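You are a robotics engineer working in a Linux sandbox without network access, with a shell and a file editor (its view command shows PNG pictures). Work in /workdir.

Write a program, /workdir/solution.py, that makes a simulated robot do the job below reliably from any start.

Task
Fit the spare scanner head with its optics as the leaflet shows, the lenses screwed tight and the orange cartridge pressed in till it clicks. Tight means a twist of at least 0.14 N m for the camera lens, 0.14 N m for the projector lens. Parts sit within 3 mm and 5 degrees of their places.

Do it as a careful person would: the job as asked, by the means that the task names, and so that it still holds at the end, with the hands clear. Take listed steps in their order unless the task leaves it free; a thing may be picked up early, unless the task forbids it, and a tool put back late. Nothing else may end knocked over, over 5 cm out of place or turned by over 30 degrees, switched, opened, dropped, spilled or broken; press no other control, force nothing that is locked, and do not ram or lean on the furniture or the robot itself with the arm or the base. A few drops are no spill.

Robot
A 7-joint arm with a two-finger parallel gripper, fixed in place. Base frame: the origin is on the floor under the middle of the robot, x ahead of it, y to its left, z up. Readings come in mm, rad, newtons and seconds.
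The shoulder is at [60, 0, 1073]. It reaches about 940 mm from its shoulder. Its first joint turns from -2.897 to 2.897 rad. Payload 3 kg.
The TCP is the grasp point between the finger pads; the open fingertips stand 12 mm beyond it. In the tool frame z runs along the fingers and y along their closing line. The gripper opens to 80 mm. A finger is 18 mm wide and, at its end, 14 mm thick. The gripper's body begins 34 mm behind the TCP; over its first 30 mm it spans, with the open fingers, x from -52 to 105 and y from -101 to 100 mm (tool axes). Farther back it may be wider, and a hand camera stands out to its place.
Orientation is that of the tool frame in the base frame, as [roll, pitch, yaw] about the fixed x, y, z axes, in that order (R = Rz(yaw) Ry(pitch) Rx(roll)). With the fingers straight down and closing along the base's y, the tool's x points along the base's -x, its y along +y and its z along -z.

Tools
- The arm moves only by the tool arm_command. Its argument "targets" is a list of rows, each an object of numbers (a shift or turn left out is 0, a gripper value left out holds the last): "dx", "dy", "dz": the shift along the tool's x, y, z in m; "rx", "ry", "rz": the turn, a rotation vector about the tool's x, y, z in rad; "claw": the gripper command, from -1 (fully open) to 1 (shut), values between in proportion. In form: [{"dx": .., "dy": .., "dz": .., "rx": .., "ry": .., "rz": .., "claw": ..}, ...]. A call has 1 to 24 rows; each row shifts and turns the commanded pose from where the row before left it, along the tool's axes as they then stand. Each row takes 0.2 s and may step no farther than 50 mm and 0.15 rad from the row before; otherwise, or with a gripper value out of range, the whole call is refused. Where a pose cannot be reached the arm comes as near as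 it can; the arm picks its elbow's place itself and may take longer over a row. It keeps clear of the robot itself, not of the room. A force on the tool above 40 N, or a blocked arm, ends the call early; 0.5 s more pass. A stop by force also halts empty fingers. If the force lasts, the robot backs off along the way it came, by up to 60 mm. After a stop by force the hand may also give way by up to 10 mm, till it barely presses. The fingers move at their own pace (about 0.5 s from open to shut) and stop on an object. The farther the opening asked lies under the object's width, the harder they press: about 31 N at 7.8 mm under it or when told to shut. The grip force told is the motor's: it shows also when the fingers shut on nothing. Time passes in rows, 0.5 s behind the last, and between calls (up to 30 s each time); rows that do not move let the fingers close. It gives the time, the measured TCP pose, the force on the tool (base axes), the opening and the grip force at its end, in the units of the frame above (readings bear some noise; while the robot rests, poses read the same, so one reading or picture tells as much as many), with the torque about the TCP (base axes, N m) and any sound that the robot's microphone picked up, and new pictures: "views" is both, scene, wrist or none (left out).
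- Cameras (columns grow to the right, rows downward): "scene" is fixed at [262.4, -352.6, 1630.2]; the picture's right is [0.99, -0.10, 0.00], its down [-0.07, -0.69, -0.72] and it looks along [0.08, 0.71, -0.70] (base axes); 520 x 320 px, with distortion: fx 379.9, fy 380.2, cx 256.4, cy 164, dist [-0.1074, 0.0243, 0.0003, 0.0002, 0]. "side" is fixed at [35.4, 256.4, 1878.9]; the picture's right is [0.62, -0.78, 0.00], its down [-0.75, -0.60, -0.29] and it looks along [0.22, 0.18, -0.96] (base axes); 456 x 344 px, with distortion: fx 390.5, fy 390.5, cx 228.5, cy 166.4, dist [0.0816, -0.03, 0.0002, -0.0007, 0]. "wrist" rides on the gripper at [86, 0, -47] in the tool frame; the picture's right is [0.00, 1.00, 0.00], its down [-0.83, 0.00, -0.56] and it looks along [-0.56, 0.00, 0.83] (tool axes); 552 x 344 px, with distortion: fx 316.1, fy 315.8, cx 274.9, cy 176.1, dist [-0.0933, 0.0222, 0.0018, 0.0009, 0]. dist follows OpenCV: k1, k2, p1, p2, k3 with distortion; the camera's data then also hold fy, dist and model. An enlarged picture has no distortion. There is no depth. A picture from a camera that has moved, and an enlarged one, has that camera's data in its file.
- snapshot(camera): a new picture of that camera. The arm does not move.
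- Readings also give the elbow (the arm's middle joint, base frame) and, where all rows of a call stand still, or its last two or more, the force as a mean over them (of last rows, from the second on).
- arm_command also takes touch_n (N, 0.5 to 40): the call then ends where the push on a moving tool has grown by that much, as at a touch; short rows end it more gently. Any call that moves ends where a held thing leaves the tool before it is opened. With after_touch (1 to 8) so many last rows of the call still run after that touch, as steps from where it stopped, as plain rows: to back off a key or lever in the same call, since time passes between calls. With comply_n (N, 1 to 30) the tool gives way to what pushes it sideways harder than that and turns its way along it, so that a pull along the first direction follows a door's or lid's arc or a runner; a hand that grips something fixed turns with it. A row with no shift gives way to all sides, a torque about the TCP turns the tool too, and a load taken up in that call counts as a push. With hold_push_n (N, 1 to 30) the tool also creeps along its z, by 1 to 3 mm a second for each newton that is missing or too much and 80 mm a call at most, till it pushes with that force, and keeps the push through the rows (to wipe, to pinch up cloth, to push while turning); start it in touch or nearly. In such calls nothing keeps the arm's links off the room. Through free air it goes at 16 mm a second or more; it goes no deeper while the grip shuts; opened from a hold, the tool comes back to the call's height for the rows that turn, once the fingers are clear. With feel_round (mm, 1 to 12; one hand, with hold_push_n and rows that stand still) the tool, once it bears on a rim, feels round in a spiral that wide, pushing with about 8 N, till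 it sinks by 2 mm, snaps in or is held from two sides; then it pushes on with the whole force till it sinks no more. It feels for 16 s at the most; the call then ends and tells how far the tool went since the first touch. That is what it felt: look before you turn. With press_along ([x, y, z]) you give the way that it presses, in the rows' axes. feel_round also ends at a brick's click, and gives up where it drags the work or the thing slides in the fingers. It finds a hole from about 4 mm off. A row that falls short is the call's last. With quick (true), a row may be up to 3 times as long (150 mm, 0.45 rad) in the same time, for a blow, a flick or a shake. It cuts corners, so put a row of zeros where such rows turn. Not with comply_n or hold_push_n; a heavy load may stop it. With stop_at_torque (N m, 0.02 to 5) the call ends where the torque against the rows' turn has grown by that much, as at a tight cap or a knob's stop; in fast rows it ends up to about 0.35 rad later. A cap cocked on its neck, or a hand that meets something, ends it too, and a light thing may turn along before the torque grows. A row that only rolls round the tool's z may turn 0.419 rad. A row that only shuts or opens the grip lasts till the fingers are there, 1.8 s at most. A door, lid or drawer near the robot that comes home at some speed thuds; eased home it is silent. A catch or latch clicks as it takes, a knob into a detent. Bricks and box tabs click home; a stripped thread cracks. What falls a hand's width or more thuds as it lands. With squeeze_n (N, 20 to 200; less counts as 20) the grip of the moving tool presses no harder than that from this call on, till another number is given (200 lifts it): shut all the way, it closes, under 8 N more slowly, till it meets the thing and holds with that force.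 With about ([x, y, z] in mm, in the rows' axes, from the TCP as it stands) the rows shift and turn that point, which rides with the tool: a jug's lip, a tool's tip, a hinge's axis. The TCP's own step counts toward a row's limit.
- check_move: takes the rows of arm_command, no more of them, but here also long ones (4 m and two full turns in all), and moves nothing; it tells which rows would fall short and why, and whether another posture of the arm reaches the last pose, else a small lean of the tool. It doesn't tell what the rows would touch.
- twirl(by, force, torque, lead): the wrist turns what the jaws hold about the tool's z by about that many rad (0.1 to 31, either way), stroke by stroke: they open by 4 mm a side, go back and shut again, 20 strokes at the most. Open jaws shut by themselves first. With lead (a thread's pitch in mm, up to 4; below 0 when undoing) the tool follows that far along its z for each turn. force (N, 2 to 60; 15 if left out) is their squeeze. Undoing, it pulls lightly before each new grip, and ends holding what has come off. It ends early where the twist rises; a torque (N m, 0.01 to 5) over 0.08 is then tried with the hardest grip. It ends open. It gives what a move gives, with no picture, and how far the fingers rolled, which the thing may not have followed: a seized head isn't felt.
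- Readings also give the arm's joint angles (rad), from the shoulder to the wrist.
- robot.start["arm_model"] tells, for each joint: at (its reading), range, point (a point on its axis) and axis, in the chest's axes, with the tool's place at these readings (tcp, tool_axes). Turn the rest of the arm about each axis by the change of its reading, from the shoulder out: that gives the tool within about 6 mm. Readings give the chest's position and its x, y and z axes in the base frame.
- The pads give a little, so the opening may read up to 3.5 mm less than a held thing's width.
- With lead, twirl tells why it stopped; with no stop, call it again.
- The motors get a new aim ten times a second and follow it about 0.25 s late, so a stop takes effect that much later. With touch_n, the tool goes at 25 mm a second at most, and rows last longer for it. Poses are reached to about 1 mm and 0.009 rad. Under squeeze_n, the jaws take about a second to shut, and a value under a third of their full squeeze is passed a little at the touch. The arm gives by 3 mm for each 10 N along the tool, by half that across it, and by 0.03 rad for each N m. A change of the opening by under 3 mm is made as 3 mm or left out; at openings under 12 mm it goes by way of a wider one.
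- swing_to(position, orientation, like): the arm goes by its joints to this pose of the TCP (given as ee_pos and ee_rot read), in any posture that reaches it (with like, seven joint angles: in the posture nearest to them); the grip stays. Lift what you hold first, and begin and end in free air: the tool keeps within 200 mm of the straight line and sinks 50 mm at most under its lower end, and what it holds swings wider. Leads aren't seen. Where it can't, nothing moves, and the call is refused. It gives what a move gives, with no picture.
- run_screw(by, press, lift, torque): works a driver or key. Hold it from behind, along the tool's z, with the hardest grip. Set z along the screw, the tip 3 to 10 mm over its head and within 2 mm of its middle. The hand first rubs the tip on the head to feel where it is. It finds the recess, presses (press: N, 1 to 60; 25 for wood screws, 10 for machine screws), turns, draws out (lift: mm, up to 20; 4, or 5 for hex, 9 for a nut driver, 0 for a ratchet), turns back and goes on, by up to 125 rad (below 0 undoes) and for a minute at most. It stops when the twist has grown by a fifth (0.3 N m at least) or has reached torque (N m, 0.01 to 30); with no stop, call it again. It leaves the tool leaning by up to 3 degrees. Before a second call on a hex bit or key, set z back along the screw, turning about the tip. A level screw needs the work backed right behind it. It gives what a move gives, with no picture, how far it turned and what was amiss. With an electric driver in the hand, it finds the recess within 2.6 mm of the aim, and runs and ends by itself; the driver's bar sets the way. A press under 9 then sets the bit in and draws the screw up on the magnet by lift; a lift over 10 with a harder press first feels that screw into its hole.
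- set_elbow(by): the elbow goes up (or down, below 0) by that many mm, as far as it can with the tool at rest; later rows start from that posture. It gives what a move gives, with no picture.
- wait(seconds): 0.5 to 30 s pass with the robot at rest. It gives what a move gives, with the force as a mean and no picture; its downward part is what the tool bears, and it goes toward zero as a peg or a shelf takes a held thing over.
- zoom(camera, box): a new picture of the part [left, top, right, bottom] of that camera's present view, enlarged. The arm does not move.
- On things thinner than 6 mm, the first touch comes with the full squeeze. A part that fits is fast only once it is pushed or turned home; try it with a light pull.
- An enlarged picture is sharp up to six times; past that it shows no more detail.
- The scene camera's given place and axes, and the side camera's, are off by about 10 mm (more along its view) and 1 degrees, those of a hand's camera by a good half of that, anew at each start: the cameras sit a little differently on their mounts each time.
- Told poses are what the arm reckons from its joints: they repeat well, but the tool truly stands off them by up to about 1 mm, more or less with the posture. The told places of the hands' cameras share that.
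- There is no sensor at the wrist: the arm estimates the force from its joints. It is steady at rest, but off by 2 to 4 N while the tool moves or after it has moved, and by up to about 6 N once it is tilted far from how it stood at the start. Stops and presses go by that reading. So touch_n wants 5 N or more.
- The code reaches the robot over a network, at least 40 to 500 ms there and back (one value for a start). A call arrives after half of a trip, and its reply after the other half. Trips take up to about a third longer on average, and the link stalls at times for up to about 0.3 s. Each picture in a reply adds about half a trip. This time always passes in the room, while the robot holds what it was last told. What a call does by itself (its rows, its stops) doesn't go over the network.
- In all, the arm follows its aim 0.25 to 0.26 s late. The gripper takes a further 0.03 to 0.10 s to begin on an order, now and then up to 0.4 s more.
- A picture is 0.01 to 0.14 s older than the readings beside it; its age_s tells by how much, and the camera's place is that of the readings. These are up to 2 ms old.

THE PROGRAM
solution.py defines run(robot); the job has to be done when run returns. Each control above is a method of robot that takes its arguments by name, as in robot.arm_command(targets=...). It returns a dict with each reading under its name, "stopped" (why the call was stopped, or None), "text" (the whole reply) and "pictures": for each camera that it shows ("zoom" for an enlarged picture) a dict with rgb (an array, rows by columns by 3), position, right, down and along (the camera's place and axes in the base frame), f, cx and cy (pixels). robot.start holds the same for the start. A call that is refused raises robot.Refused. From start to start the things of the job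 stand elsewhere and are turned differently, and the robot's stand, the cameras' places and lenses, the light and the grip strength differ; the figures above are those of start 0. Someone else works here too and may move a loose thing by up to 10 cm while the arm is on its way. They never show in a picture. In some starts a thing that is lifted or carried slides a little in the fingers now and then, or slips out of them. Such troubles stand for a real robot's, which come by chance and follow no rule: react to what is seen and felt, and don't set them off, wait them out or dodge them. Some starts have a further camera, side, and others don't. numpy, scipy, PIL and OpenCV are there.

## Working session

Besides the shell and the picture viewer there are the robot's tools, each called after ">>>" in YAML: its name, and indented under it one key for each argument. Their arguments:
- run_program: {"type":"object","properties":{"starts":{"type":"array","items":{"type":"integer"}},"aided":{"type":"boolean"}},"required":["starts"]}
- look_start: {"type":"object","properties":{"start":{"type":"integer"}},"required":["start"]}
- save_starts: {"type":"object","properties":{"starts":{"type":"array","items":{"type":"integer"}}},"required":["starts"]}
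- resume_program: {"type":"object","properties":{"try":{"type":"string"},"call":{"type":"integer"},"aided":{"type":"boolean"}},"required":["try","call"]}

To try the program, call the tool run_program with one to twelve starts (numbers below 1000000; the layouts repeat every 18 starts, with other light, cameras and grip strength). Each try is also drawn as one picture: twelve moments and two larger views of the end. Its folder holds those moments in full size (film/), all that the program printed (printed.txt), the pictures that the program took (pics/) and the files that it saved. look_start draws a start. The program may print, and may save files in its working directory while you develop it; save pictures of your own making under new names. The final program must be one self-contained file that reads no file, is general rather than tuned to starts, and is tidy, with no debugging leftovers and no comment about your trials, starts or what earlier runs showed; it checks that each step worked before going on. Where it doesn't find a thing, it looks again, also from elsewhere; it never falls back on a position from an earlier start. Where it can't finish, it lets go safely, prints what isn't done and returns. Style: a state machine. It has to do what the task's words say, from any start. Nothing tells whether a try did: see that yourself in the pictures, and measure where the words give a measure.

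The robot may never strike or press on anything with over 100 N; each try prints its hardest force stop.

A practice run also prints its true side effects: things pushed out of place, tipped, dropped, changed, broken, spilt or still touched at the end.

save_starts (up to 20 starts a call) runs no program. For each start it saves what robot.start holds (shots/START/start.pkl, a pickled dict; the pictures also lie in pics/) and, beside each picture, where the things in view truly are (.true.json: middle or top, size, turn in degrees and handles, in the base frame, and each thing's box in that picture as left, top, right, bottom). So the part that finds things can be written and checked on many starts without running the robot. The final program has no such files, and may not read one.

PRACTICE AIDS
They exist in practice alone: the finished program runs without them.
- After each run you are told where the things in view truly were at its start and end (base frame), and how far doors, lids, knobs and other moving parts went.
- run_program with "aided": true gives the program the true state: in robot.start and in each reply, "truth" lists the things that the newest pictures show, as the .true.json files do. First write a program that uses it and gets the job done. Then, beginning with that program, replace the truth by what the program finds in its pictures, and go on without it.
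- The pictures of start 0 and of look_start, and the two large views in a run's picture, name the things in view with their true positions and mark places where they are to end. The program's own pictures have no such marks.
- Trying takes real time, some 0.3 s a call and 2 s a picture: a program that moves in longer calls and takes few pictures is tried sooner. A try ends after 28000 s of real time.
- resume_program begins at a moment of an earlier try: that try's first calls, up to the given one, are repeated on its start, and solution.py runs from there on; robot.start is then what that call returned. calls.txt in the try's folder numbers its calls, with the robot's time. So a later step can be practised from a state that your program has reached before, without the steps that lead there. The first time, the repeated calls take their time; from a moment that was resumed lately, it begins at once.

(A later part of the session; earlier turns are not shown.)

View /workdir/runs/018_start34/film.png

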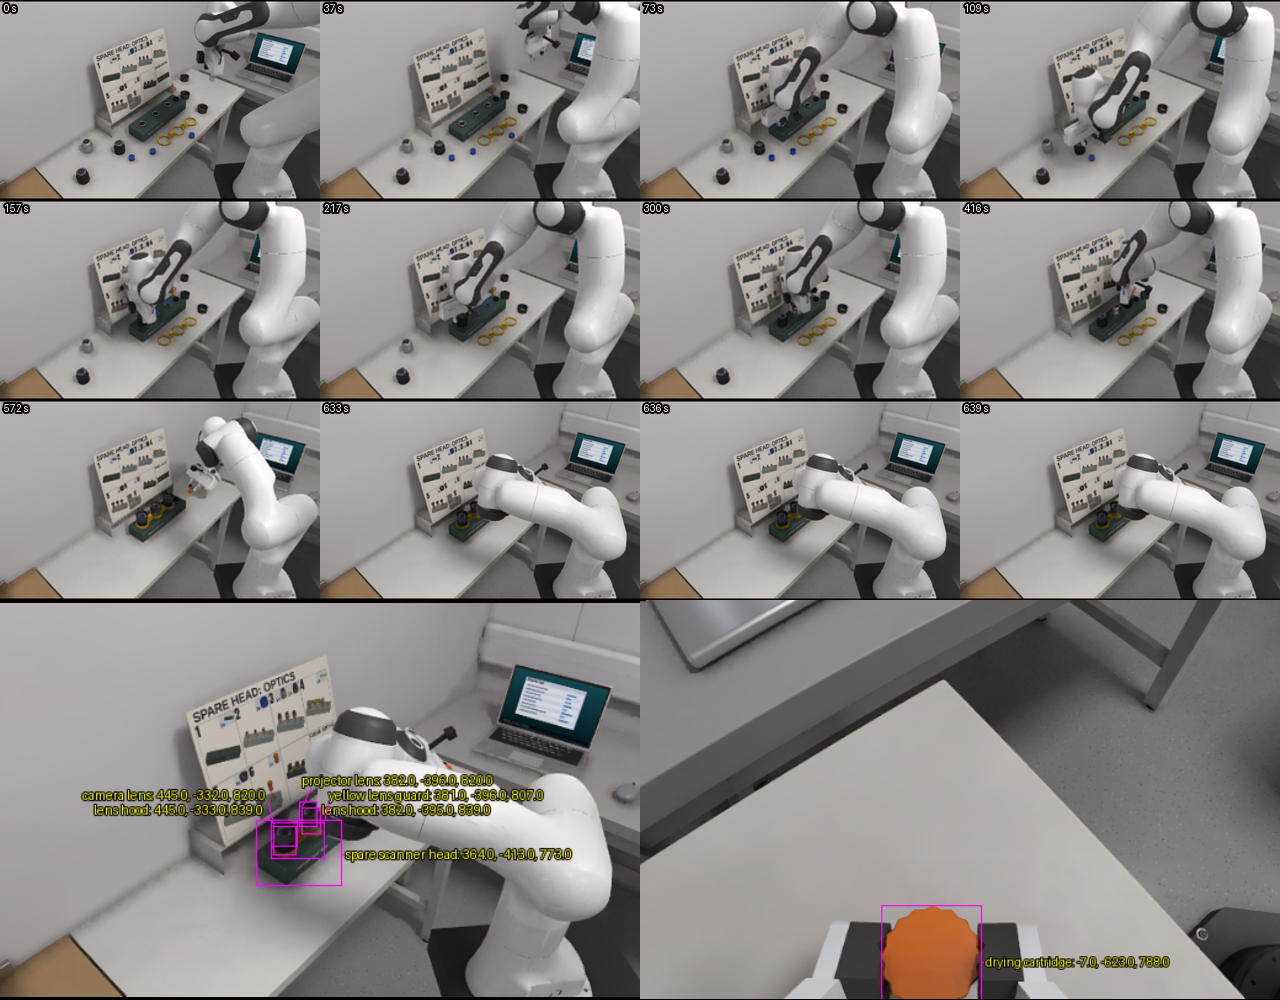

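```bash
cd /workdir && ls && wc -l src/*.py && cat build.sh && cat src/a_base.py
```

```text
__pycache__
build.sh
cal1.npy
e1.py
e2.py
e3.py
e4.py
e5.py
e6.py
e7.py
e8.py
final.py
fk.py
geo.py
last.sh
mont.py
off.py
pics
plan_test.py
runs
shots
slides.py
solution.py
src
src_v1
src_v2
start0
t1.py
t10.py
t11.py
t2.py
t3.py
t4.py
t5.py
t6.py
t7.py
t8.py
t9.py
tr.py
tv1.py
tv2.py
v
xlib.py
  197 src/a_base.py
  303 src/b_vision.py
  197 src/c_arm.py
  233 src/d_plan.py
   74 src/dev.py
  363 src/e_job.py
   24 src/x1.py
 1391 total
#!/bin/bash
cd /workdir; cat src/a_base.py src/b_vision.py src/c_arm.py src/d_plan.py src/e_job.py > final.py
if [ "$1" = final ]; then cp final.py solution.py; else cat final.py src/dev.py > solution.py; fi
python3 -m py_compile solution.py && wc -l solution.py
"""Fit the spare scanner head: filters, lenses, guard, hoods and drying cartridge.

Lengths are in mm and angles in rad. Places are kept in the bench frame: its origin is on
the table under the middle of the head, x points to the wall, y to the left and z up.
A tool pose is [x, y, z, yaw, pitch, roll]; with all angles zero the fingers point down and
the hand camera is on the robot's side, and a positive pitch raises that camera.
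"""
from contextlib import suppress
from dataclasses import dataclass
from functools import cached_property
from itertools import combinations, product

import cv2
import numpy as np
from numpy.linalg import inv, norm
from scipy.ndimage import gaussian_filter1d, map_coordinates
from scipy.optimize import least_squares
from scipy.spatial.transform import Rotation


class Setback(Exception):
    """A step did not go as it should; the program takes stock and tries again."""


# ---------------------------------------------------------------- geometry

UP, YAW, PITCH = np.eye(6)[2:5]


def frame(position=(0, 0, 0), turn=(0, 0, 0)):
    matrix = np.eye(4)
    matrix[:3, :3] = Rotation.from_rotvec(turn).as_matrix()
    matrix[:3, 3] = position
    return matrix


def apply(matrix, points):
    return np.asarray(points, float) @ matrix[:3, :3].T + matrix[:3, 3]


def nudged(matrix, change):
    """The frame shifted by change[:3] and turned about its own origin by change[3:6]."""
    result = frame(matrix[:3, 3] + change[:3], change[3:6])
    result[:3, :3] = result[:3, :3] @ matrix[:3, :3]
    return result


def tool_frame(pose):
    matrix = frame(pose[:3])
    matrix[:3, :3] = Rotation.from_euler("ZYX", [pose[3], np.pi + pose[4], pose[5]]).as_matrix()
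    return matrix


def tool_pose(matrix, near_yaw):
    yaw, pitch, roll = Rotation.from_matrix(np.diag([-1., 1, -1]) @ matrix[:3, :3]).as_euler("ZYX")
    return np.r_[matrix[:3, 3], near_yaw + wrap(-yaw - near_yaw), pitch, roll]


def wrap(angle):
    return (angle + np.pi) % (2 * np.pi) - np.pi


def heading(vector):
    return np.arctan2(vector[1], vector[0])


def between(start, goal, step, turn):
    """Evenly spaced poses after start, up to goal."""
    change = goal - start
    count = max(1, int(np.ceil(max(norm(change[:3]) / step, norm(change[3:]) / turn))))
    return [start + change * (k + 1) / count for k in range(count)]


@dataclass
class Solid:
    """A box or, with two half sizes (radius and half height), a cylinder."""
    place: np.ndarray
    half: tuple

    def distance(self, points):
        local = np.abs((points - self.place[:3, 3]) @ self.place[:3, :3])
        if len(self.half) == 2:
            local = np.stack([np.hypot(local[..., 0], local[..., 1]), local[..., 2]], -1)
        outside = local - self.half
        return norm(np.maximum(outside, 0), axis=-1) + np.minimum(outside.max(-1), 0)

    def skin(self, spacing=12):
        """Points spread over the surface."""
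        half = self.half if len(self.half) == 3 else (self.half[0], *self.half)
        grid = np.array(list(product(*(np.linspace(-h, h, int(2 * h / spacing) + 2) for h in half))))
        points = grid[np.isclose(np.abs(grid), half).any(1)]
        if len(self.half) == 2:
            points[:, :2] /= np.maximum(norm(points[:, :2], axis=1, keepdims=True) / half[0], 1)
        return apply(self.place, points)


def box(x, y, z):
    spans = np.array([x, y, z], float)
    return Solid(frame(spans.mean(1)), tuple(np.ptp(spans, axis=1) / 2))


# ---------------------------------------------------------------- the things of the job

@dataclass(frozen=True)
class Round:
    """A cone, a hole through one, or a flat disc, about the z axis of a part."""
    low: float
    low_radius: float
    high: float
    high_radius: float
    hole: bool = False
    offset: float = 0.


@dataclass(frozen=True)
class Kind:
    name: str
    colour: str
    outline: tuple      # what is looked for, with heights from the middle of the part
    radius: float
    height: float
    width: float = 0.   # between the pads
    tips: float = 0.    # height of the fingertips over the underside, in the grip
    seat: float = 0.    # height of the underside once the part is set in
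    entry: float = 0.   # how far above that it can catch on a rim


FILTER = Kind("filter", "blue", (Round(-9, 12.5, 9, 12.5),), 12.5, 18, 25, 10, 55, 8)
CAMERA = Kind("camera lens", "dark", (Round(-25, 23, 5, 23), Round(5, 19, 25, 19),
                                      Round(25, 16.4, 25, 16.4, True)), 23, 50, 38, 31.5, 58, 5)
PROJECTOR = Kind("projector lens", "dark", (Round(25, 15, 25, 15),), 23, 50, 38, 31.5, 58, 5)
HOOD = Kind("hood", "dark", (Round(-14, 23.5, 14, 27),), 27, 28, 53, 14, 85, 20)
CARTRIDGE = Kind("cartridge", "orange", (Round(-19, 10, 7, 10), Round(7, 12, 19, 12)),
                 12, 38, 24, 26, 55, 12)
GUARD = Kind("guard", "yellow", tuple(Round(-12, radius, -4, radius, radius < 25, offset)
                                      for offset in (-90, 0, 90) for radius in (24, 29.5)),
             29.5, 24, 12, 15, 55, 50)
GUARD_RING = Kind("guard ring", "yellow", GUARD.outline[2:4], 29.5, 24)
MOUNT = Kind("mount", "bright", (Round(0, 17, 0, 17), Round(0, 13, 0, 13, True)), 17, 0)
LENSES = (CAMERA, PROJECTOR)

USUAL_TABLE_HEIGHT = 740
TABLE_HALF = (200, 545)
MOUNT_PITCH, MOUNT_HEIGHT = 90, 62
MOUNTS_Y, PORT_Y = (115, 25, -65), -130
TAB_OFFSET, TAB_LENGTH = 45, 24
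THREAD_TURNS, THREAD_DEPTH = 3, 3
FURNITURE = (
    box((-45, 45), (-160, 160), (0, 55)),                               # head
    *(Solid(frame((0, y, 59)), (17, 4)) for y in MOUNTS_Y),
    Solid(frame((0, PORT_Y, 61)), (16, 6)),
    box((85, 200), (-223, 223), (0, 70)),                               # shelf
    Solid(frame((148, 0, 215), (0, 0.34, 0)), (10, 211, 160)),          # leaflet
    box((200, 600), (-900, 900), (0, 900)),                             # wall
)


@dataclass(eq=False)
class Part:
    kind: Kind
    place: np.ndarray       # origin in its middle, z along its axis
    support: float = 1.     # share of its outline that lies on edges in the picture

    @property
    def middle(self):
        return self.place[:3, 3]

    @property
    def axis(self):
        return self.place[:3, 2]

    @property
    def upright(self):
        return self.axis[2] > 0.9

    def solids(self):
        if self.kind is GUARD:
            return [Solid(self.place @ frame((0, 0, -8)), (30, 120, 4)),
                    Solid(self.place, (6, 56, 12))]
        rounds = CAMERA.outline[:2] if self.kind in LENSES else self.kind.outline
        return [Solid(self.place @ frame((0, 0, (piece.low + piece.high) / 2)),
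                      (piece.high_radius, (piece.high - piece.low) / 2)) for piece in rounds]

    def skin(self):
        return np.vstack([solid.skin(8) for solid in self.solids()])

    def seen_from(self, matrix):
        return Part(self.kind, matrix @ self.place)


def standing(kind, x, y, floor=0., yaw=0.):
    return Part(kind, frame((x, y, floor + kind.height / 2), (0, 0, yaw)))


def lying(kind, x, y, yaw):
    """The part on its side, its top end toward yaw."""
    return Part(kind, frame((x, y, kind.radius - 1), (0, 0, yaw)) @ frame(turn=(0, 1.49, 0)))
```

```bash
cd /workdir && cat src/b_vision.py
```

```text
# ---------------------------------------------------------------- vision

class View:
    """A picture, balanced to the white of the room, and its camera's frame."""

    def __init__(self, picture, camera, cover=()):
        self.camera = camera
        self.focal = np.array([picture["f"], picture.get("fy", picture["f"])])
        self.centre = np.array([picture["cx"], picture["cy"]])
        self.dist = np.array(picture.get("dist", np.zeros(5)), float)
        rgb = picture["rgb"].astype(np.float32) + 1
        pixels = rgb.reshape(-1, 3)[::7]
        grey = pixels[pixels.min(1) > 0.72 * pixels.max(1)]
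        white = np.median(grey[grey[:, 1] >= np.percentile(grey[:, 1], 60)], axis=0)
        self.rgb = rgb / white
        self.screens = []       # solids that may hide what is looked for
        self.free = np.zeros(rgb.shape[:2], np.uint8)
        self.free[2:-2, 2:-2] = 1
        for points in cover:
            cv2.fillConvexPoly(self.free, cv2.convexHull(self.project(points).astype(np.int32)), 0)

    @property
    def eye(self):
        return self.camera[:3, 3]

    def project(self, points):
        local = (points - self.eye) @ self.camera[:3, :3]
        flat = np.clip(local[..., :2] / np.maximum(local[..., 2:], 1), -2, 2)
        square = (flat * flat).sum(-1, keepdims=True)
        k1, k2, p1, p2, k3 = self.dist
        skew = np.array([p2, p1])
        gain = 1 + square * (k1 + square * (k2 + square * k3)) + 2 * (flat @ skew)[..., None]
        return (flat * gain + square * skew) * self.focal + self.centre

    def on_plane(self, pixels, height):
        """Where the rays through these pixels meet a level plane."""
        flat = (np.reshape(pixels, (-1, 1, 2)) - self.centre) / self.focal
        flat = cv2.undistortPoints(flat, np.eye(3), self.dist)[:, 0]
        rays = np.c_[flat, np.ones(len(flat))] @ self.camera[:3, :3].T
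        return self.eye + rays * ((height - self.eye[2]) / np.minimum(rays[:, 2:], -0.01))

    @cached_property
    def shades(self):
        """For each colour, an image that is high on things of that colour."""
        red, green, blue = cv2.split(self.rgb)
        light = (red + green + blue) / 3
        return {"blue": blue - (red + green) / 2, "yellow": (red + green) / 2 - blue,
                "orange": red - (green + blue) / 2, "bright": light, "dark": -light}

    @cached_property
    def slopes(self):
        smooth = {name: cv2.GaussianBlur(shade, (0, 0), 1.2) for name, shade in self.shades.items()}
        return {name: np.stack(np.gradient(shade)[::-1], -1) for name, shade in smooth.items()}

    @cached_property
    def masks(self):
        red, green, blue = cv2.split(cv2.GaussianBlur(self.rgb, (0, 0), 1))
        warm = (blue < 0.55 * red) & (red > 0.2)
        return {"blue": (blue > 1.5 * np.maximum(red, green)) & (blue > 0.3),
                "yellow": warm & (green > 0.68 * red), "orange": warm & (green <= 0.68 * red),
                "green": (green > 1.15 * red) & (blue > 1.05 * red) & (green > 0.95 * blue),
                "bright": green > 0.45, "dark": green < 0.45}

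    def read(self, image, pixels):
        """The image at the nearest pixels."""
        columns, rows = np.moveaxis(np.rint(pixels).astype(int), -1, 0)
        return image[np.clip(rows, 0, len(image) - 1), np.clip(columns, 0, image.shape[1] - 1)]

    def edges(self, colour, pixels, normals, span):
        """Along each normal: how far off the colour ends, and how sharply."""
        steps = np.arange(-span - 2, span + 2.1, 0.5)
        spots = pixels[:, None] + steps[:, None] * normals[:, None]
        values = map_coordinates(self.shades[colour], [spots[..., 1], spots[..., 0]],
                                 order=1, mode="nearest")
        fall = -2 * gaussian_filter1d(values, 1.4, axis=1, order=1)
        peak = (fall[:, 1:-1] >= fall[:, :-2]) & (fall[:, 1:-1] > fall[:, 2:])
        best = (peak * fall[:, 1:-1] * np.exp(-(steps[1:-1] / span) ** 2)).argmax(1)
        rows = np.arange(len(pixels))
        before, top, after = (fall[rows, best + k] for k in range(3))
        shift = np.clip((after - before) / (2 * (2 * top - before - after) + 1e-9), -1, 1)
        return steps[best + 1] + shift / 2, top * peak[rows, best]


ANGLES = np.linspace(0, 2 * np.pi, 40, endpoint=False)
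CIRCLE = np.stack([np.cos(ANGLES), np.sin(ANGLES), 0 * ANGLES], 1)
TANGENTS = np.cross([0, 0, 1], CIRCLE)
FAINTEST_EDGE = 0.025


def round_outline(piece, eye):
    """Points and tangents on the silhouette of a Round, and its two end circles."""
    low = CIRCLE * piece.low_radius + [0, piece.offset, piece.low]
    high = CIRCLE * piece.high_radius + [0, piece.offset, piece.high]
    if piece.low == piece.high:
        return high, TANGENTS, high
    facing = (np.cross(TANGENTS, high - low) * (eye - low)).sum(1)
    front = (facing > 0) != piece.hole
    on_low, on_high = front != (eye[2] < piece.low), front != (eye[2] > piece.high)
    points, tangents = [low[on_low], high[on_high]], [TANGENTS[on_low], TANGENTS[on_high]]
    if not piece.hole:
        count = int(abs(piece.high - piece.low) / 3)
        for k in np.flatnonzero(front != np.roll(front, 1)):
            share = facing[k] / (facing[k] - facing[k - 1])
            start, end = (ring[k] + share * (ring[k - 1] - ring[k]) for ring in (low, high))
            points.append(np.linspace(start, end, count + 2)[1:-1])
            tangents.append(np.tile((end - start) / norm(end - start), (count, 1)))
    return np.vstack(points), np.vstack(tangents), np.vstack([low, high])


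def outline(view, part):
    """The part's outline in this view: its own points, their pixels and outward normals."""
    eye = apply(inv(part.place), view.eye)
    pieces = [round_outline(piece, eye) for piece in part.kind.outline]
    hulls = [cv2.convexHull(view.project(apply(part.place, ends)).astype(np.float32))
             for _, _, ends in pieces]
    found = []
    for piece, (points, tangents, _), hull in zip(part.kind.outline, pieces, hulls):
        pixels = view.project(apply(part.place, points))
        along = view.project(apply(part.place, points + 0.1 * tangents)) - pixels
        normals = along[:, ::-1] * [1, -1] / (norm(along, axis=1, keepdims=True) + 1e-9)
        outward = ((pixels - hull.mean((0, 1))) * normals).sum(1) > 0
        normals[outward == piece.hole] *= -1
        shown = np.ones(len(points), bool)
        if part.kind in (CARTRIDGE, CAMERA) and not piece.hole:
            other = hulls[hull is hulls[0]]
            shown = np.array([cv2.pointPolygonTest(other, tuple(p), True) < -1 for p in pixels])
        elif part.kind.colour == "yellow" and not piece.hole:
            shown = np.abs(points[:, 0]) > 14
        if view.screens:
            shown &= in_sight(view.eye, apply(part.place, points), view.screens, -0.3)
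        found.append((points[shown], pixels[shown], normals[shown]))
    return [np.vstack(column) for column in zip(*found)]


def best_shift(view, colour, pixels, normals, reach):
    """The shift in the picture at which an outline lies best on edges, and its score."""
    shifts = np.array(list(product(range(-reach, reach + 1), repeat=2)))
    spots = pixels + shifts[:, None]
    fall = -(view.read(view.slopes[colour], spots) * normals).sum(-1) * view.read(view.free, spots)
    scores = np.tanh(fall / (2 * FAINTEST_EDGE)).sum(1) / max(len(pixels), 1)
    return shifts[scores.argmax()], scores.max()


def slid(view, part, reach):
    """The part moved on its level to where its outline matches best within reach pixels."""
    _, pixels, normals = outline(view, part)
    shift, score = best_shift(view, part.kind.colour, pixels, normals, reach)
    place = part.place.copy()
    place[:3, 3] = view.on_plane(view.project(part.middle) + shift, part.middle[2])[0]
    return Part(part.kind, place, score)


def sightings(view, part, span):
    """The edges found near the outline: the part's points, the edge pixels, their normals."""
    points, pixels, normals = outline(view, part)
    offsets, strength = view.edges(part.kind.colour, pixels, normals, span)
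    good = (strength > FAINTEST_EDGE) & (view.read(view.free, pixels) > 0)
    return points[good], (pixels + offsets[:, None] * normals)[good], normals[good]


def fitted(view, part, freedom):
    """The part laid on the edges; freedom is the spread allowed to its shift and its turn."""
    spread = np.diag(np.array(freedom, float))
    if part.kind is not GUARD:
        spread[3:, 3:] -= np.outer(part.axis, part.axis) @ spread[3:, 3:]
    change = np.zeros(7)        # the seventh value swells the outline, as blur does

    def moved(values):
        return Part(part.kind, nudged(part.place, spread @ values[:6]))

    def misses(values):
        pixels = view.project(apply(moved(values).place, points))
        return ((pixels - found) * normals).sum(1) + 0.4 * values[6]

    for span in (5, 3, 2):
        points, found, normals = sightings(view, moved(change), span)
        for _ in range(3):
            miss = misses(change)
            slope = np.stack([misses(change + step) - miss for step in np.eye(7) * 1e-3], 1) * 1e3
            weighted = slope.T / (1 + (miss / (0.3 * span)) ** 2)
            change -= np.linalg.solve(weighted @ slope + np.eye(7), weighted @ miss + change)
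    result = moved(change)
    pixels = outline(view, result)[1]
    tolerance = 0.7 + 0.4 * view.focal[0] / norm(result.middle - view.eye)
    in_view = max(view.read(view.free, pixels).sum(), min(0.5 * len(pixels), 45), 12)
    result.support = (np.abs(misses(change)) < tolerance).sum() / in_view
    return result


ON_TABLE = (20, 20, 0, 0, 0, 0.3)
IN_SEAT = (0.6, 0.6, 1.5, 0.04, 0.04, 0.005)


def at_seat(view, seat):
    """The part that belongs in this seat, at the height over it that suits the view best."""
    fits = [fitted(view, Part(seat.kind, nudged(seat.place, rise * UP)), IN_SEAT)
            for rise in range(0, 19, 3)]
    return max(fits, key=lambda part: part.support - 0.01 * abs(part.middle[2] - seat.middle[2]))


def candidates(view, kind, allowed, floor=0., on_side=False):
    """Things of this kind in the view, the clearest first, at places that allowed() accepts."""
    height, width = view.free.shape
    grid = np.array(list(product(range(6, width, 12), range(6, height, 12))))
    reach = 31 if kind in (HOOD, GUARD_RING, MOUNT, CAMERA) else 9
    near = cv2.dilate(view.masks[kind.colour] * view.free, np.ones((reach, reach), np.uint8))
    grid = grid[view.read(near, grid) > 0]
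    if not len(grid):
        return []
    level = np.mean([piece.high for piece in kind.outline]) + kind.height / 2
    spots = view.on_plane(grid, floor + (kind.radius if on_side else level))
    guesses = []
    for x, y, _ in spots[allowed(spots)]:
        shapes = ([lying(kind, x, y, yaw) for yaw in np.arange(12) * np.pi / 6] if on_side
                  else [standing(kind, x, y, floor)])
        guesses += [slid(view, shape, 7) for shape in shapes]
    tried, found = [], []
    for guess in sorted(guesses, key=lambda part: -part.support):
        if guess.support > 0.3 and not any(
                norm(guess.middle - other.middle) < 10 and guess.axis @ other.axis > 0.5
                for other in tried):
            tried.append(guess)
            found.append(fitted(view, slid(view, guess, 3), ON_TABLE))
    return distinct([part for part in found if part.support > 0.65 and has_its_colour(view, part)])


def has_its_colour(view, part):
    def on_circle(image, radius, height):
        return view.read(image, view.project(apply(part.place, CIRCLE * radius + [0, 0, height])))

    light = view.shades["bright"]
    if part.kind is PROJECTOR:
        glass, barrel = on_circle(light, 10, 25), on_circle(light, 20, 20)
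        return (np.percentile(glass, 80) < 0.7 * np.percentile(barrel, 20)
                and abs(np.median(on_circle(view.shades["blue"], 10, 25)) - 0.07) < 0.14)
    if part.kind is MOUNT and on_circle(view.masks["green"], 29, -7).mean() < 0.4:
        return False
    radius, height = {HOOD: (25, 14), CAMERA: (18, 15), GUARD_RING: (27, -4),
                      MOUNT: (15, 0)}.get(part.kind, (5, 0))
    return on_circle(view.masks[part.kind.colour], radius, height).mean() > 0.6


def distinct(parts):
    """The best supported of those parts that claim the same place."""
    kept = []
    for part in sorted(parts, key=lambda part: -part.support):
        if all(norm((part.middle - other.middle)[:2]) > 0.7 * (part.kind.radius + other.kind.radius)
               for other in kept):
            kept.append(part)
    return kept


def row_of_three(rings):
    """The middle and the heading of three rings in a row at the mounts' pitch, or None."""
    for first, last in combinations([ring.middle for ring in rings], 2):
        middle = (first + last) / 2
        if (abs(norm(last - first) / (2 * MOUNT_PITCH) - 1) < 0.08
                and any(norm(ring.middle - middle) < 6 for ring in rings)):
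            return middle, heading(last - first)
    return None


def green_blocks(view):
    """Middle and long-axis heading of each green patch that has the size of the head."""
    mask = cv2.morphologyEx(view.masks["green"].astype(np.uint8), cv2.MORPH_OPEN, np.ones((3, 3)))
    for contour in cv2.findContours(mask, cv2.RETR_EXTERNAL, cv2.CHAIN_APPROX_NONE)[0]:
        points = view.on_plane(contour, USUAL_TABLE_HEIGHT + 35)[:, :2].astype(np.float32)
        middle, (length, width), angle = cv2.minAreaRect(points)
        if length < width:
            length, width, angle = width, length, angle + 90
        if 250 < length < 450 and 70 < width < 190 and 300 < norm(middle) < 900:
            yield abs(length - 335), np.array(middle), np.radians(angle)


def distance_to(solids, points):
    return np.min([solid.distance(points) for solid in solids], axis=0)


def in_sight(eye, points, solids, margin=2.):
    """Which of the points no solid hides from the eye."""
    rays = points + np.linspace(0, 1, 30)[:, None, None] ** 2 * (eye - points)
    return distance_to(solids, rays).min(0) > margin


def parts_in(view, kinds, fixtures):
    """The loose parts of these kinds that the view shows on the table."""
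    def open_table(points):
        return (np.abs(points[:, :2]) < TABLE_HALF).all(1) & in_sight(view.eye, points, fixtures)

    found = []
    for kind in kinds:
        if kind is GUARD:
            row = row_of_three(candidates(view, GUARD_RING, open_table))
            if row:
                guard = standing(GUARD, *row[0][:2], yaw=row[1] % np.pi - np.pi / 2)
                found.append(fitted(view, guard, ON_TABLE))
        else:
            found += candidates(view, kind, open_table)
            if kind is CARTRIDGE:
                found += candidates(view, kind, open_table, on_side=True)
    return distinct([part for part in found if part.support > 0.65 and open_table(part.middle[None])[0]])
```

```bash
cd /workdir && cat src/c_arm.py src/d_plan.py
```

```text
# ---------------------------------------------------------------- the arm

FULLY_OPEN = 80
TOUCH = 8
UPPER_ARM, FOREARM, FOREARM_DIP, WRIST_BACK, WRIST_SIDE = 326.6, 392.8, 0.21, 207, 88
HAND_BODY = np.vstack([solid.skin(14) for solid in (
    box((-19, 19), (-101, 101), (-100, -34)),
    box((-26, 26), (-70, 70), (-100, -55)),
    box((-32, 32), (-45, 45), (-110, -75)),
    Solid(frame((0, 0, -180)), (46, 70)),
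    box((-33, 33), (-90, -40), (-210, -120)),
    box((72, 108), (-16, 16), (-78, -37)),       # camera
    box((-52, 72), (-12, 12), (-85, -40)))])


def fingers(opening):
    """Points on each of the two fingers, in the tool frame."""
    finger = np.array([[x * (9 + 1.5 * up), opening / 2 + y * (14 + 12 * up), 12 - 46 * up]
                       for x, y, up in product((-1, 0, 1), (0, 0.5, 1), np.linspace(0, 1, 8))])
    return finger, finger * [1, -1, 1]


def camera_frame(picture):
    matrix = frame(picture["position"])
    matrix[:3, :3] = np.array([picture["right"], picture["down"], picture["along"]]).T
    return matrix


def backed(pose, distance):
    """The pose drawn back along the fingers."""
    return np.r_[apply(tool_frame(pose), [0, 0, -distance]), pose[3:]]


def claw(opening):
    return float(np.clip(1 - 2 * opening / FULLY_OPEN, -1, 1))


class Arm:
    """Moves and looks in the bench frame, and keeps track of the commanded pose."""

    def __init__(self, robot):
        self.robot = robot
        self.reply = robot.start
        self.sounds = ""
        self.bench = np.eye(4)
        self.aim = tool_pose(self.tool, 0)
        self.mount = inv(self.tool) @ camera_frame(robot.start["pictures"]["wrist"])
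        self.shoulder = np.add(robot.start["chest position"], robot.start["arm_model"]["point"][1])

    @property
    def tool(self):
        turn = Rotation.from_euler("xyz", self.reply["ee_rot"]).as_rotvec()
        return inv(self.bench) @ frame(self.reply["ee_pos"], turn)

    @property
    def pose(self):
        return tool_pose(self.tool, self.aim[3])

    @property
    def width(self):
        return self.reply["width"]

    def shift_bench(self, change):
        """Let the bench frame be this frame from now on."""
        self.bench = self.bench @ change
        self.shoulder = apply(inv(change), self.shoulder)
        self.aim = tool_pose(inv(change) @ tool_frame(self.aim), self.aim[3] - heading(change[:, 0]))

    def bearing(self, point):
        return heading(point[:3] - self.shoulder)

    def posture(self, pose):
        """With the elbow up: the wrist's place, and its bend in and across the plane of the arm."""
        tool = tool_frame(pose)
        wrist = behind = apply(tool, [0, 0, -WRIST_BACK])
        for _ in range(3):
            reach = wrist - self.shoulder
            plane = frame(turn=(0, 0, heading(reach)))[:3, :3]
            ahead, across, up = tool[:3, 2] @ plane
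            cosine = (reach @ reach + FOREARM ** 2 - UPPER_ARM ** 2) / (2 * norm(reach) * FOREARM)
            slope = np.arcsin(reach[2] / norm(reach)) - np.arccos(min(cosine, 1)) - FOREARM_DIP
            bend = wrap(slope - np.arctan2(up, ahead))
            slope += max(0.2 - bend, 0)
            forearm = plane @ [np.cos(slope), 0, np.sin(slope)]
            inward = tool[:3, 2] * (forearm @ tool[:3, 2]) - forearm
            wrist = behind + WRIST_SIDE * inward / norm(inward)
        return wrist, bend, across

    def reaches(self, pose, ease=0.):
        """Whether the arm takes this pose, with ease (rad) to spare in its wrist."""
        wrist, bend, across = self.posture(pose)
        last_joint = self.bearing(pose) - pose[3]
        last_joint -= wrap(heading(apply(inv(tool_frame(pose)), wrist)) + last_joint)
        return (norm(wrist - self.shoulder) < UPPER_ARM + FOREARM - 4 - 60 * max(ease, 0)
                and (bend > 0.12 + ease / 2 or (abs(across) < 0.08 and bend > ease - 0.4))
                and abs(last_joint + 0.785) < 2.78 - ease)

    def rows(self, poses):
        frames = [tool_frame(pose) for pose in (self.aim, *poses)]
        steps = [inv(before) @ after for before, after in zip(frames, frames[1:])]
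        return [dict(zip(("dx", "dy", "dz", "rx", "ry", "rz"),
                         [*(step[:3, 3] / 1000).tolist(),
                          *Rotation.from_matrix(step[:3, :3]).as_rotvec().tolist()]))
                for step in steps]

    def can_follow(self, poses):
        """Whether the robot itself finds this path within reach."""
        path = [pose for start, goal in zip((self.aim, *poses), poses)
                for pose in between(start, goal, 400, 0.9)]
        try:
            return "fall short" not in self.robot.check_move(targets=self.rows(path))["text"]
        except self.robot.Refused:
            return False

    def command(self, rows, goal, **options):
        """Run the rows, which lead to goal. Tells whether they ran to their end."""
        self.reply = self.robot.arm_command(targets=rows, **options)
        self.sounds += str(self.reply.get("heard", ""))
        self.aim = np.array(goal, float)
        yielding = self.reply["stopped"] or "hold_push_n" in options
        self.aim += (self.pose - self.aim) * (1 if yielding else 0.3)
        return not self.reply["stopped"]

    def advance(self, goal, step=45, opening=None, **options):
        """Go straight to goal. Tells whether nothing stopped the arm."""
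        poses = between(self.aim, np.asarray(goal, float), step, 0.14)
        while poses:
            rows = self.rows(poses[:24])
            if opening is not None:
                rows[0]["claw"] = claw(opening)
            if not self.command(rows, poses[:24][-1], **options):
                return False
            poses = poses[24:]
        return True

    def move(self, goal, **options):
        if not self.advance(goal, **options):
            raise Setback(f"the arm was stopped: {self.reply['stopped']}")

    def feel(self, goal, near=0.):
        """Go toward goal till something is in the way. Tells whether the hand came near enough.

        The force reading can feign a light touch, so an early stop is tried again more firmly.
        """
        return any(self.advance(goal, step=4, touch_n=force) or norm((self.pose - goal)[:3]) < near
                   for force in (TOUCH, TOUCH + 5))

    def roll(self, angle, step, **options):
        """Turn the hand clockwise about its own axis. Tells whether nothing stopped it."""
        count = max(1, int(np.ceil(abs(angle) / step)))
        return self.command([{"rz": angle / count}] * count, self.aim - angle * YAW, **options)

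    def grip(self, opening):
        self.command([{"claw": claw(opening)}], self.aim)

    def look(self):
        """A picture from the hand camera, with the fingers masked."""
        self.command([{}], self.aim, views="wrist")
        cover = [apply(self.tool, finger * [1.15, 1, 1.1]) for finger in fingers(self.width - 2)]
        return View(self.reply["pictures"]["wrist"], self.tool @ self.mount, cover)

    def calibrate(self, shots):
        """From (view, tool frame) pairs of the mounts, correct the camera's place and the bench."""
        rings = [standing(MOUNT, 0, y, MOUNT_HEIGHT) for y in MOUNTS_Y]
        spread = np.r_[[6] * 3, [0.015] * 3, [20] * 3, 0, 0, 0.05, [0.1] * 3 * len(shots)]

        def pose_cameras(values):
            change = values * spread
            for (view, tool), slack in zip(shots, change[12:].reshape(-1, 3)):
                view.camera = (frame(slack) @ inv(frame(change[6:9], change[9:12])) @ tool
                               @ nudged(self.mount, change))

        def misses(values):
            pose_cameras(values)
            return np.concatenate([values] + [((view.project(points) - found) * normals).sum(1)
                                              for view, points, found, normals in seen])

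        values = np.zeros(len(spread))
        for reach, span in ((16, 3), (0, 3), (0, 2)):
            pose_cameras(values)
            seen = []
            for (view, _), ring in product(shots, rings):
                match = slid(view, ring, reach)
                points, found, normals = sightings(view, match, span)
                if match.support > 0.6 and len(points) > 50:
                    seen.append((view, apply(ring.place, points), found, normals))
            if len(seen) < 2 * len(shots):
                raise Setback("the mounts were not seen clearly")
            fit = least_squares(misses, values, loss="soft_l1", f_scale=1.5)
            values = fit.x
        if np.median(np.abs(fit.fun)) > 0.8:
            raise Setback("the pictures of the mounts do not agree")
        change = values * spread
        self.mount = nudged(self.mount, change)
        self.shift_bench(frame(change[6:9], change[9:12]))


# ---------------------------------------------------------------- planning

HOVER, CLOSE = 95, 36
LEAN_TO_PICK, TURN_TO_STAND = -0.38, 1.42
HOOD_WALL, HOOD_FLARE = 6, 0.125
YAWS = np.arange(-34, 55) * 0.08
HALF_TURNS = np.arange(-2, 3) * np.pi


@dataclass
class Grasp:
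    pose: np.ndarray
    width: float
    purpose: str            # "fit" the part, "stand" it up, or only "shift" it to a better place
    spare: float = 16       # how much wider than the part the fingers come down
    skew: tuple = (0, 0)    # the yaw and roll by which the closing pads turn the part

    @property
    def opening(self):
        return min(self.width + self.spare, FULLY_OPEN)

    @property
    def square(self):
        """The pose that would take the part without turning it."""
        return self.pose - [0, 0, 0, self.skew[0], 0, self.skew[1]]

    def resembles(self, pose):
        return norm((self.pose - pose)[:3]) < 6 and norm((self.pose - pose)[3:]) < 0.35

    def hold(self, part, tool):
        """The part in the frame of the tool that has closed on it, midway between the pads."""
        miss = apply(inv(tool), self.pose[:3]) * [1, 0, 1]
        return part.seen_from(frame(miss) @ inv(tool_frame(self.square)))


def grip_at(point, tips, yaw, pitch=0., roll=0., width=0., short=0.):
    """The pose over point with the fingers' lowest corner at the height tips.

    A leaning hand may stay short of the point and hold the part with the ends of its pads.
    """
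    drop = 12 * np.cos(pitch) + 9 * abs(np.sin(pitch)) + (width / 2 + 20) * abs(np.sin(roll))
    back = np.sign(pitch) * short * np.array([np.cos(yaw), np.sin(yaw)])
    return np.array([*(point[:2] + back), tips + drop, yaw, pitch, roll])


def guard_grasps(part):
    tips = part.middle[2] - GUARD.height / 2 + GUARD.tips
    tabs = apply(part.place, [[0, -TAB_OFFSET, 0], [0, TAB_OFFSET, 0]])
    yaws = heading(part.place[:, 0]) + HALF_TURNS
    yield [Grasp(grip_at(tab, tips, yaw + np.pi / 2), GUARD.width, "fit")
           for tab, yaw in product(tabs, yaws)]
    for leans in ((0,), (-0.3, 0.3, 0.6)):
        yield [Grasp(grip_at(tab, tips, yaw, lean), TAB_LENGTH, "shift")
               for tab, yaw, lean in product(tabs, yaws, leans)]
    yield [Grasp(grip_at(tab, tips, yaw + np.pi / 2, lean), GUARD.width, "shift")
           for tab, yaw, lean in product(tabs, yaws, (-0.3, 0, 0.3))]


def upright_grasps(part):
    kind = part.kind
    tips = part.middle[2] - kind.height / 2 + kind.tips

    def around(leans, short=0):
        return [Grasp(grip_at(part.middle, tips - short / 2, yaw, lean, short=short), kind.width,
                      "shift" if lean else "fit", spare)
                for yaw, lean, spare in product(YAWS, leans, (16, 8))]

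    yield from map(around, ((0,), (-0.2, 0.2), (-0.38, 0.4), (0.55, 0.7)))
    for roll in (HOOD_FLARE, 0.3, 0.45, 0.53) * (kind is HOOD):
        yield [Grasp(grip_at(part.middle + side * 25 * np.array([-np.sin(yaw), np.cos(yaw), 0]),
                             tips - 7, yaw, lean, side * roll), HOOD_WALL, "shift",
                     skew=(0, side * (roll - HOOD_FLARE)))
               for yaw, lean, side in product(YAWS, (-0.38, -0.25, -0.12, 0, 0.3), (-1, 1))]
    yield around((0.7, 0.82, 0.92), 8)


def lying_grasps(part):
    kind = part.kind
    yaws, width = heading(-part.axis) + HALF_TURNS, 2 * kind.radius
    tips = max(part.middle[2] - 10, 2.5)
    ends = [part.middle + side * part.axis * (kind.height / 2 - 5) for side in (1, 0, -1)]
    yield [Grasp(grip_at(ends[0], tips, yaw, LEAN_TO_PICK), width, "stand") for yaw in yaws[::2]]
    for leans, skew, roll, short in (((0, -0.3, 0.3), 0, 0.15, 0), ((0, -0.38, 0.4), 0.5, 0.15, 0),
                                     ((-0.4, 0.6, 0.8, 0.92), 0.5, 0.25, 8)):
        turns = list(product(yaws, leans, np.unique(np.linspace(-skew, skew, 5)), (0, -roll, roll)))
        across = [Grasp(grip_at(end, tips, yaw + skew, lean, roll, width), width, "shift",
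                        16 + 20 * abs(skew), (skew, roll))
                  for end, (yaw, lean, skew, roll) in product(ends, turns)]
        yield across + [Grasp(grip_at(part.middle, tips, yaw + (np.pi + skew) / 2, lean, roll,
                                      kind.height, short), kind.height, "shift", 16, (skew / 2, roll))
                        for yaw, lean, skew, roll in turns]


def grasp_choices(part):
    """Groups of grasps of the part, the most useful group first."""
    if part.kind is GUARD:
        return guard_grasps(part)
    return upright_grasps(part) if part.upright else lying_grasps(part)


class Bench:
    """What stands where, and the ways for the hand among these things."""

    def __init__(self, arm):
        self.arm = arm
        self.loose, self.fitted = [], []

    def fixtures(self):
        return [*FURNITURE, *(solid for part in self.fitted for solid in part.solids())]

    def obstacles(self, but=None):
        return self.fixtures() + [solid for part in self.loose if part is not but
                                  for solid in part.solids()]

    def note(self, view, kinds):
        """Bring the loose parts up to date with this view."""
        found = parts_in(view, kinds, self.fixtures())
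        for part in self.loose:
            pixels = outline(view, part)[1]
            plain = (view.read(view.free, pixels).all()
                     and in_sight(view.eye, part.skin()[::9] + [0, 0, 4], self.obstacles(part)).all())
            if not (plain and fitted(view, part, ON_TABLE).support < 0.5):
                found.append(Part(part.kind, part.place, 0.5))
        self.loose = distinct(found)

    def clearance(self, poses, opening, held=None, but=None):
        """The least gap between the hand, with what it holds, and the things around."""
        shape = np.vstack([HAND_BODY, *fingers(opening), *([held.skin()] if held else [])])
        solids, least = self.obstacles(but), np.inf
        for pose in poses:
            points = apply(tool_frame(pose), shape)
            near = [solid for solid in solids if solid.distance(pose[:3]) < 150] + list(FURNITURE[-2:])
            least = min(least, distance_to(near, points).min(), 3 * points[:, 2].min() + 2,
                        distance_to(solids, self.arm.posture(pose)[0]) - 65)
            if least < 0:
                break
        return least

    def room_for(self, grasp, part, ease):
        """The clearance on the way into the grasp; none if the arm lacks that ease there."""
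        way = [grasp.pose, backed(grasp.pose, 30), backed(grasp.pose, HOVER)]
        if all(self.arm.reaches(pose, ease) for pose in way[::2]):
            return self.clearance(way, grasp.opening, but=part)
        return 0

    def sight_of(self, part, pose):
        """The share of the part that nothing hides from the hand camera at this pose."""
        eye = (tool_frame(pose) @ self.arm.mount)[:3, 3]
        around = apply(part.place, CIRCLE[::8] * part.kind.radius / 2)
        return in_sight(eye, around, self.obstacles(part)).mean()

    def grasps(self, part):
        """The grasps of the part that are in reach and leave room, the best first."""
        def best(rated, count):
            return [grasp for _, grasp in sorted(rated, key=lambda entry: -entry[0])[:count]]

        doubtful = []
        for group in grasp_choices(part):
            good = []
            for grasp in group:
                room = self.room_for(grasp, part, -0.6)
                handy = np.pi / 2 * (part.kind is GUARD and grasp.purpose == "fit")
                merit = (min(room, 9) + min(grasp.spare, 16) / 3 - abs(grasp.pose[3] - handy)
                         - 6 * norm(grasp.skew))
                if room > 1:
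                    merit += 5 * self.sight_of(part, backed(grasp.pose, CLOSE))
                if room >= 4 and self.room_for(grasp, part, 0):
                    good.append((merit, grasp))
                elif room > 1:
                    doubtful.append((merit, grasp))
            yield from best(good, 4)
        yield from best(doubtful, 30)

    def blockers(self, part):
        """The loose parts that stand in the way of the best grasps that the part would have alone."""
        alone = Bench(self.arm)
        alone.fitted = self.fitted
        for _, grasp in zip(range(8), alone.grasps(part)):
            hand = np.vstack([apply(tool_frame(backed(grasp.pose, distance)),
                                    np.vstack([HAND_BODY, *fingers(grasp.opening)]))
                              for distance in (0, 30, HOVER)])
            yield from [other for other in self.loose if other is not part
                        and distance_to(other.solids(), hand).min() < 4]

    def routes(self, goal, opening, held=None):
        """Clear ways from the arm's pose to goal, the lowest and shortest first."""
        start = self.arm.aim
        at_ends = self.clearance([start, goal], opening, held)
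        margins = sorted({min(margin, at_ends - 1) for margin in (14, 4)}, reverse=True)
        for margin, rise, lane in product(margins, (0, 20, 45, 80, 130), (None, -20, -110, -250)):
            level = max(start[2], goal[2]) + rise
            way = [np.r_[pose[:2], level, pose[3:]] for pose in (start, goal)]
            if lane is not None:
                way[1:1] = [np.r_[min(pose[0], lane), pose[1:]] for pose in way]
            way = [pose for before, pose in zip((start, *way), (*way, goal))
                   if np.abs(pose - before).max() > 1e-6]
            poses = [pose for before, after in zip((start, *way), way)
                     for pose in between(before, after, 25, 0.2)]
            if all(self.arm.reaches(pose, -0.6) for pose in poses[:-1]) and all(
                    self.clearance([pose], opening, held) >= margin for pose in poses):
                yield way

    def way_to(self, goal, opening, held=None, then=()):
        """A clear way to goal that the robot can follow, and on through then; or None."""
        for _, way in zip(range(2), self.routes(np.array(goal, float), opening, held)):
            if self.arm.can_follow([*way, *then]):
                return way
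        return None

    def rests(self, held, grasp, shunned):
        """Poses that set the held part on free table, away from the shunned solids and easy to take."""
        here, lean = self.arm.aim, grasp.square[4:] + [TURN_TO_STAND * (grasp.purpose == "stand"), 0]
        spots = product(range(-150, 30, 30), range(-400, 401, 40), YAWS[2::4])
        for x, y, yaw in sorted(spots, key=lambda spot: np.hypot(spot[0] - here[0], spot[1] - here[1])
                                + 50 * abs(spot[2] - here[3])):
            pose = np.array([x, y, 0, yaw, *lean])
            skin = held.seen_from(tool_frame(pose)).skin()
            pose[2] = -skin[:, 2].min()
            if (np.abs(skin[:, :2]).max(0) > np.subtract(TABLE_HALF, 15)).any():
                continue
            part = held.seen_from(tool_frame(pose))
            if part.upright:
                part = standing(part.kind, *part.middle[:2], yaw=heading(part.place[:, 0]))
            if (self.arm.reaches(pose, 0.2) and distance_to(self.obstacles() + shunned, part.skin()).min() > 20
                    and self.clearance([pose, pose + 50 * UP], grasp.opening) > 7
                    and self.easy_to_take(part)):
                yield pose, part

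    def easy_to_take(self, part):
        return any(abs(grasp.pose[3]) < 2 and grasp.spare >= 16 and self.room_for(grasp, part, 0.3) > 7
                   for grasp in next(grasp_choices(part)))
```

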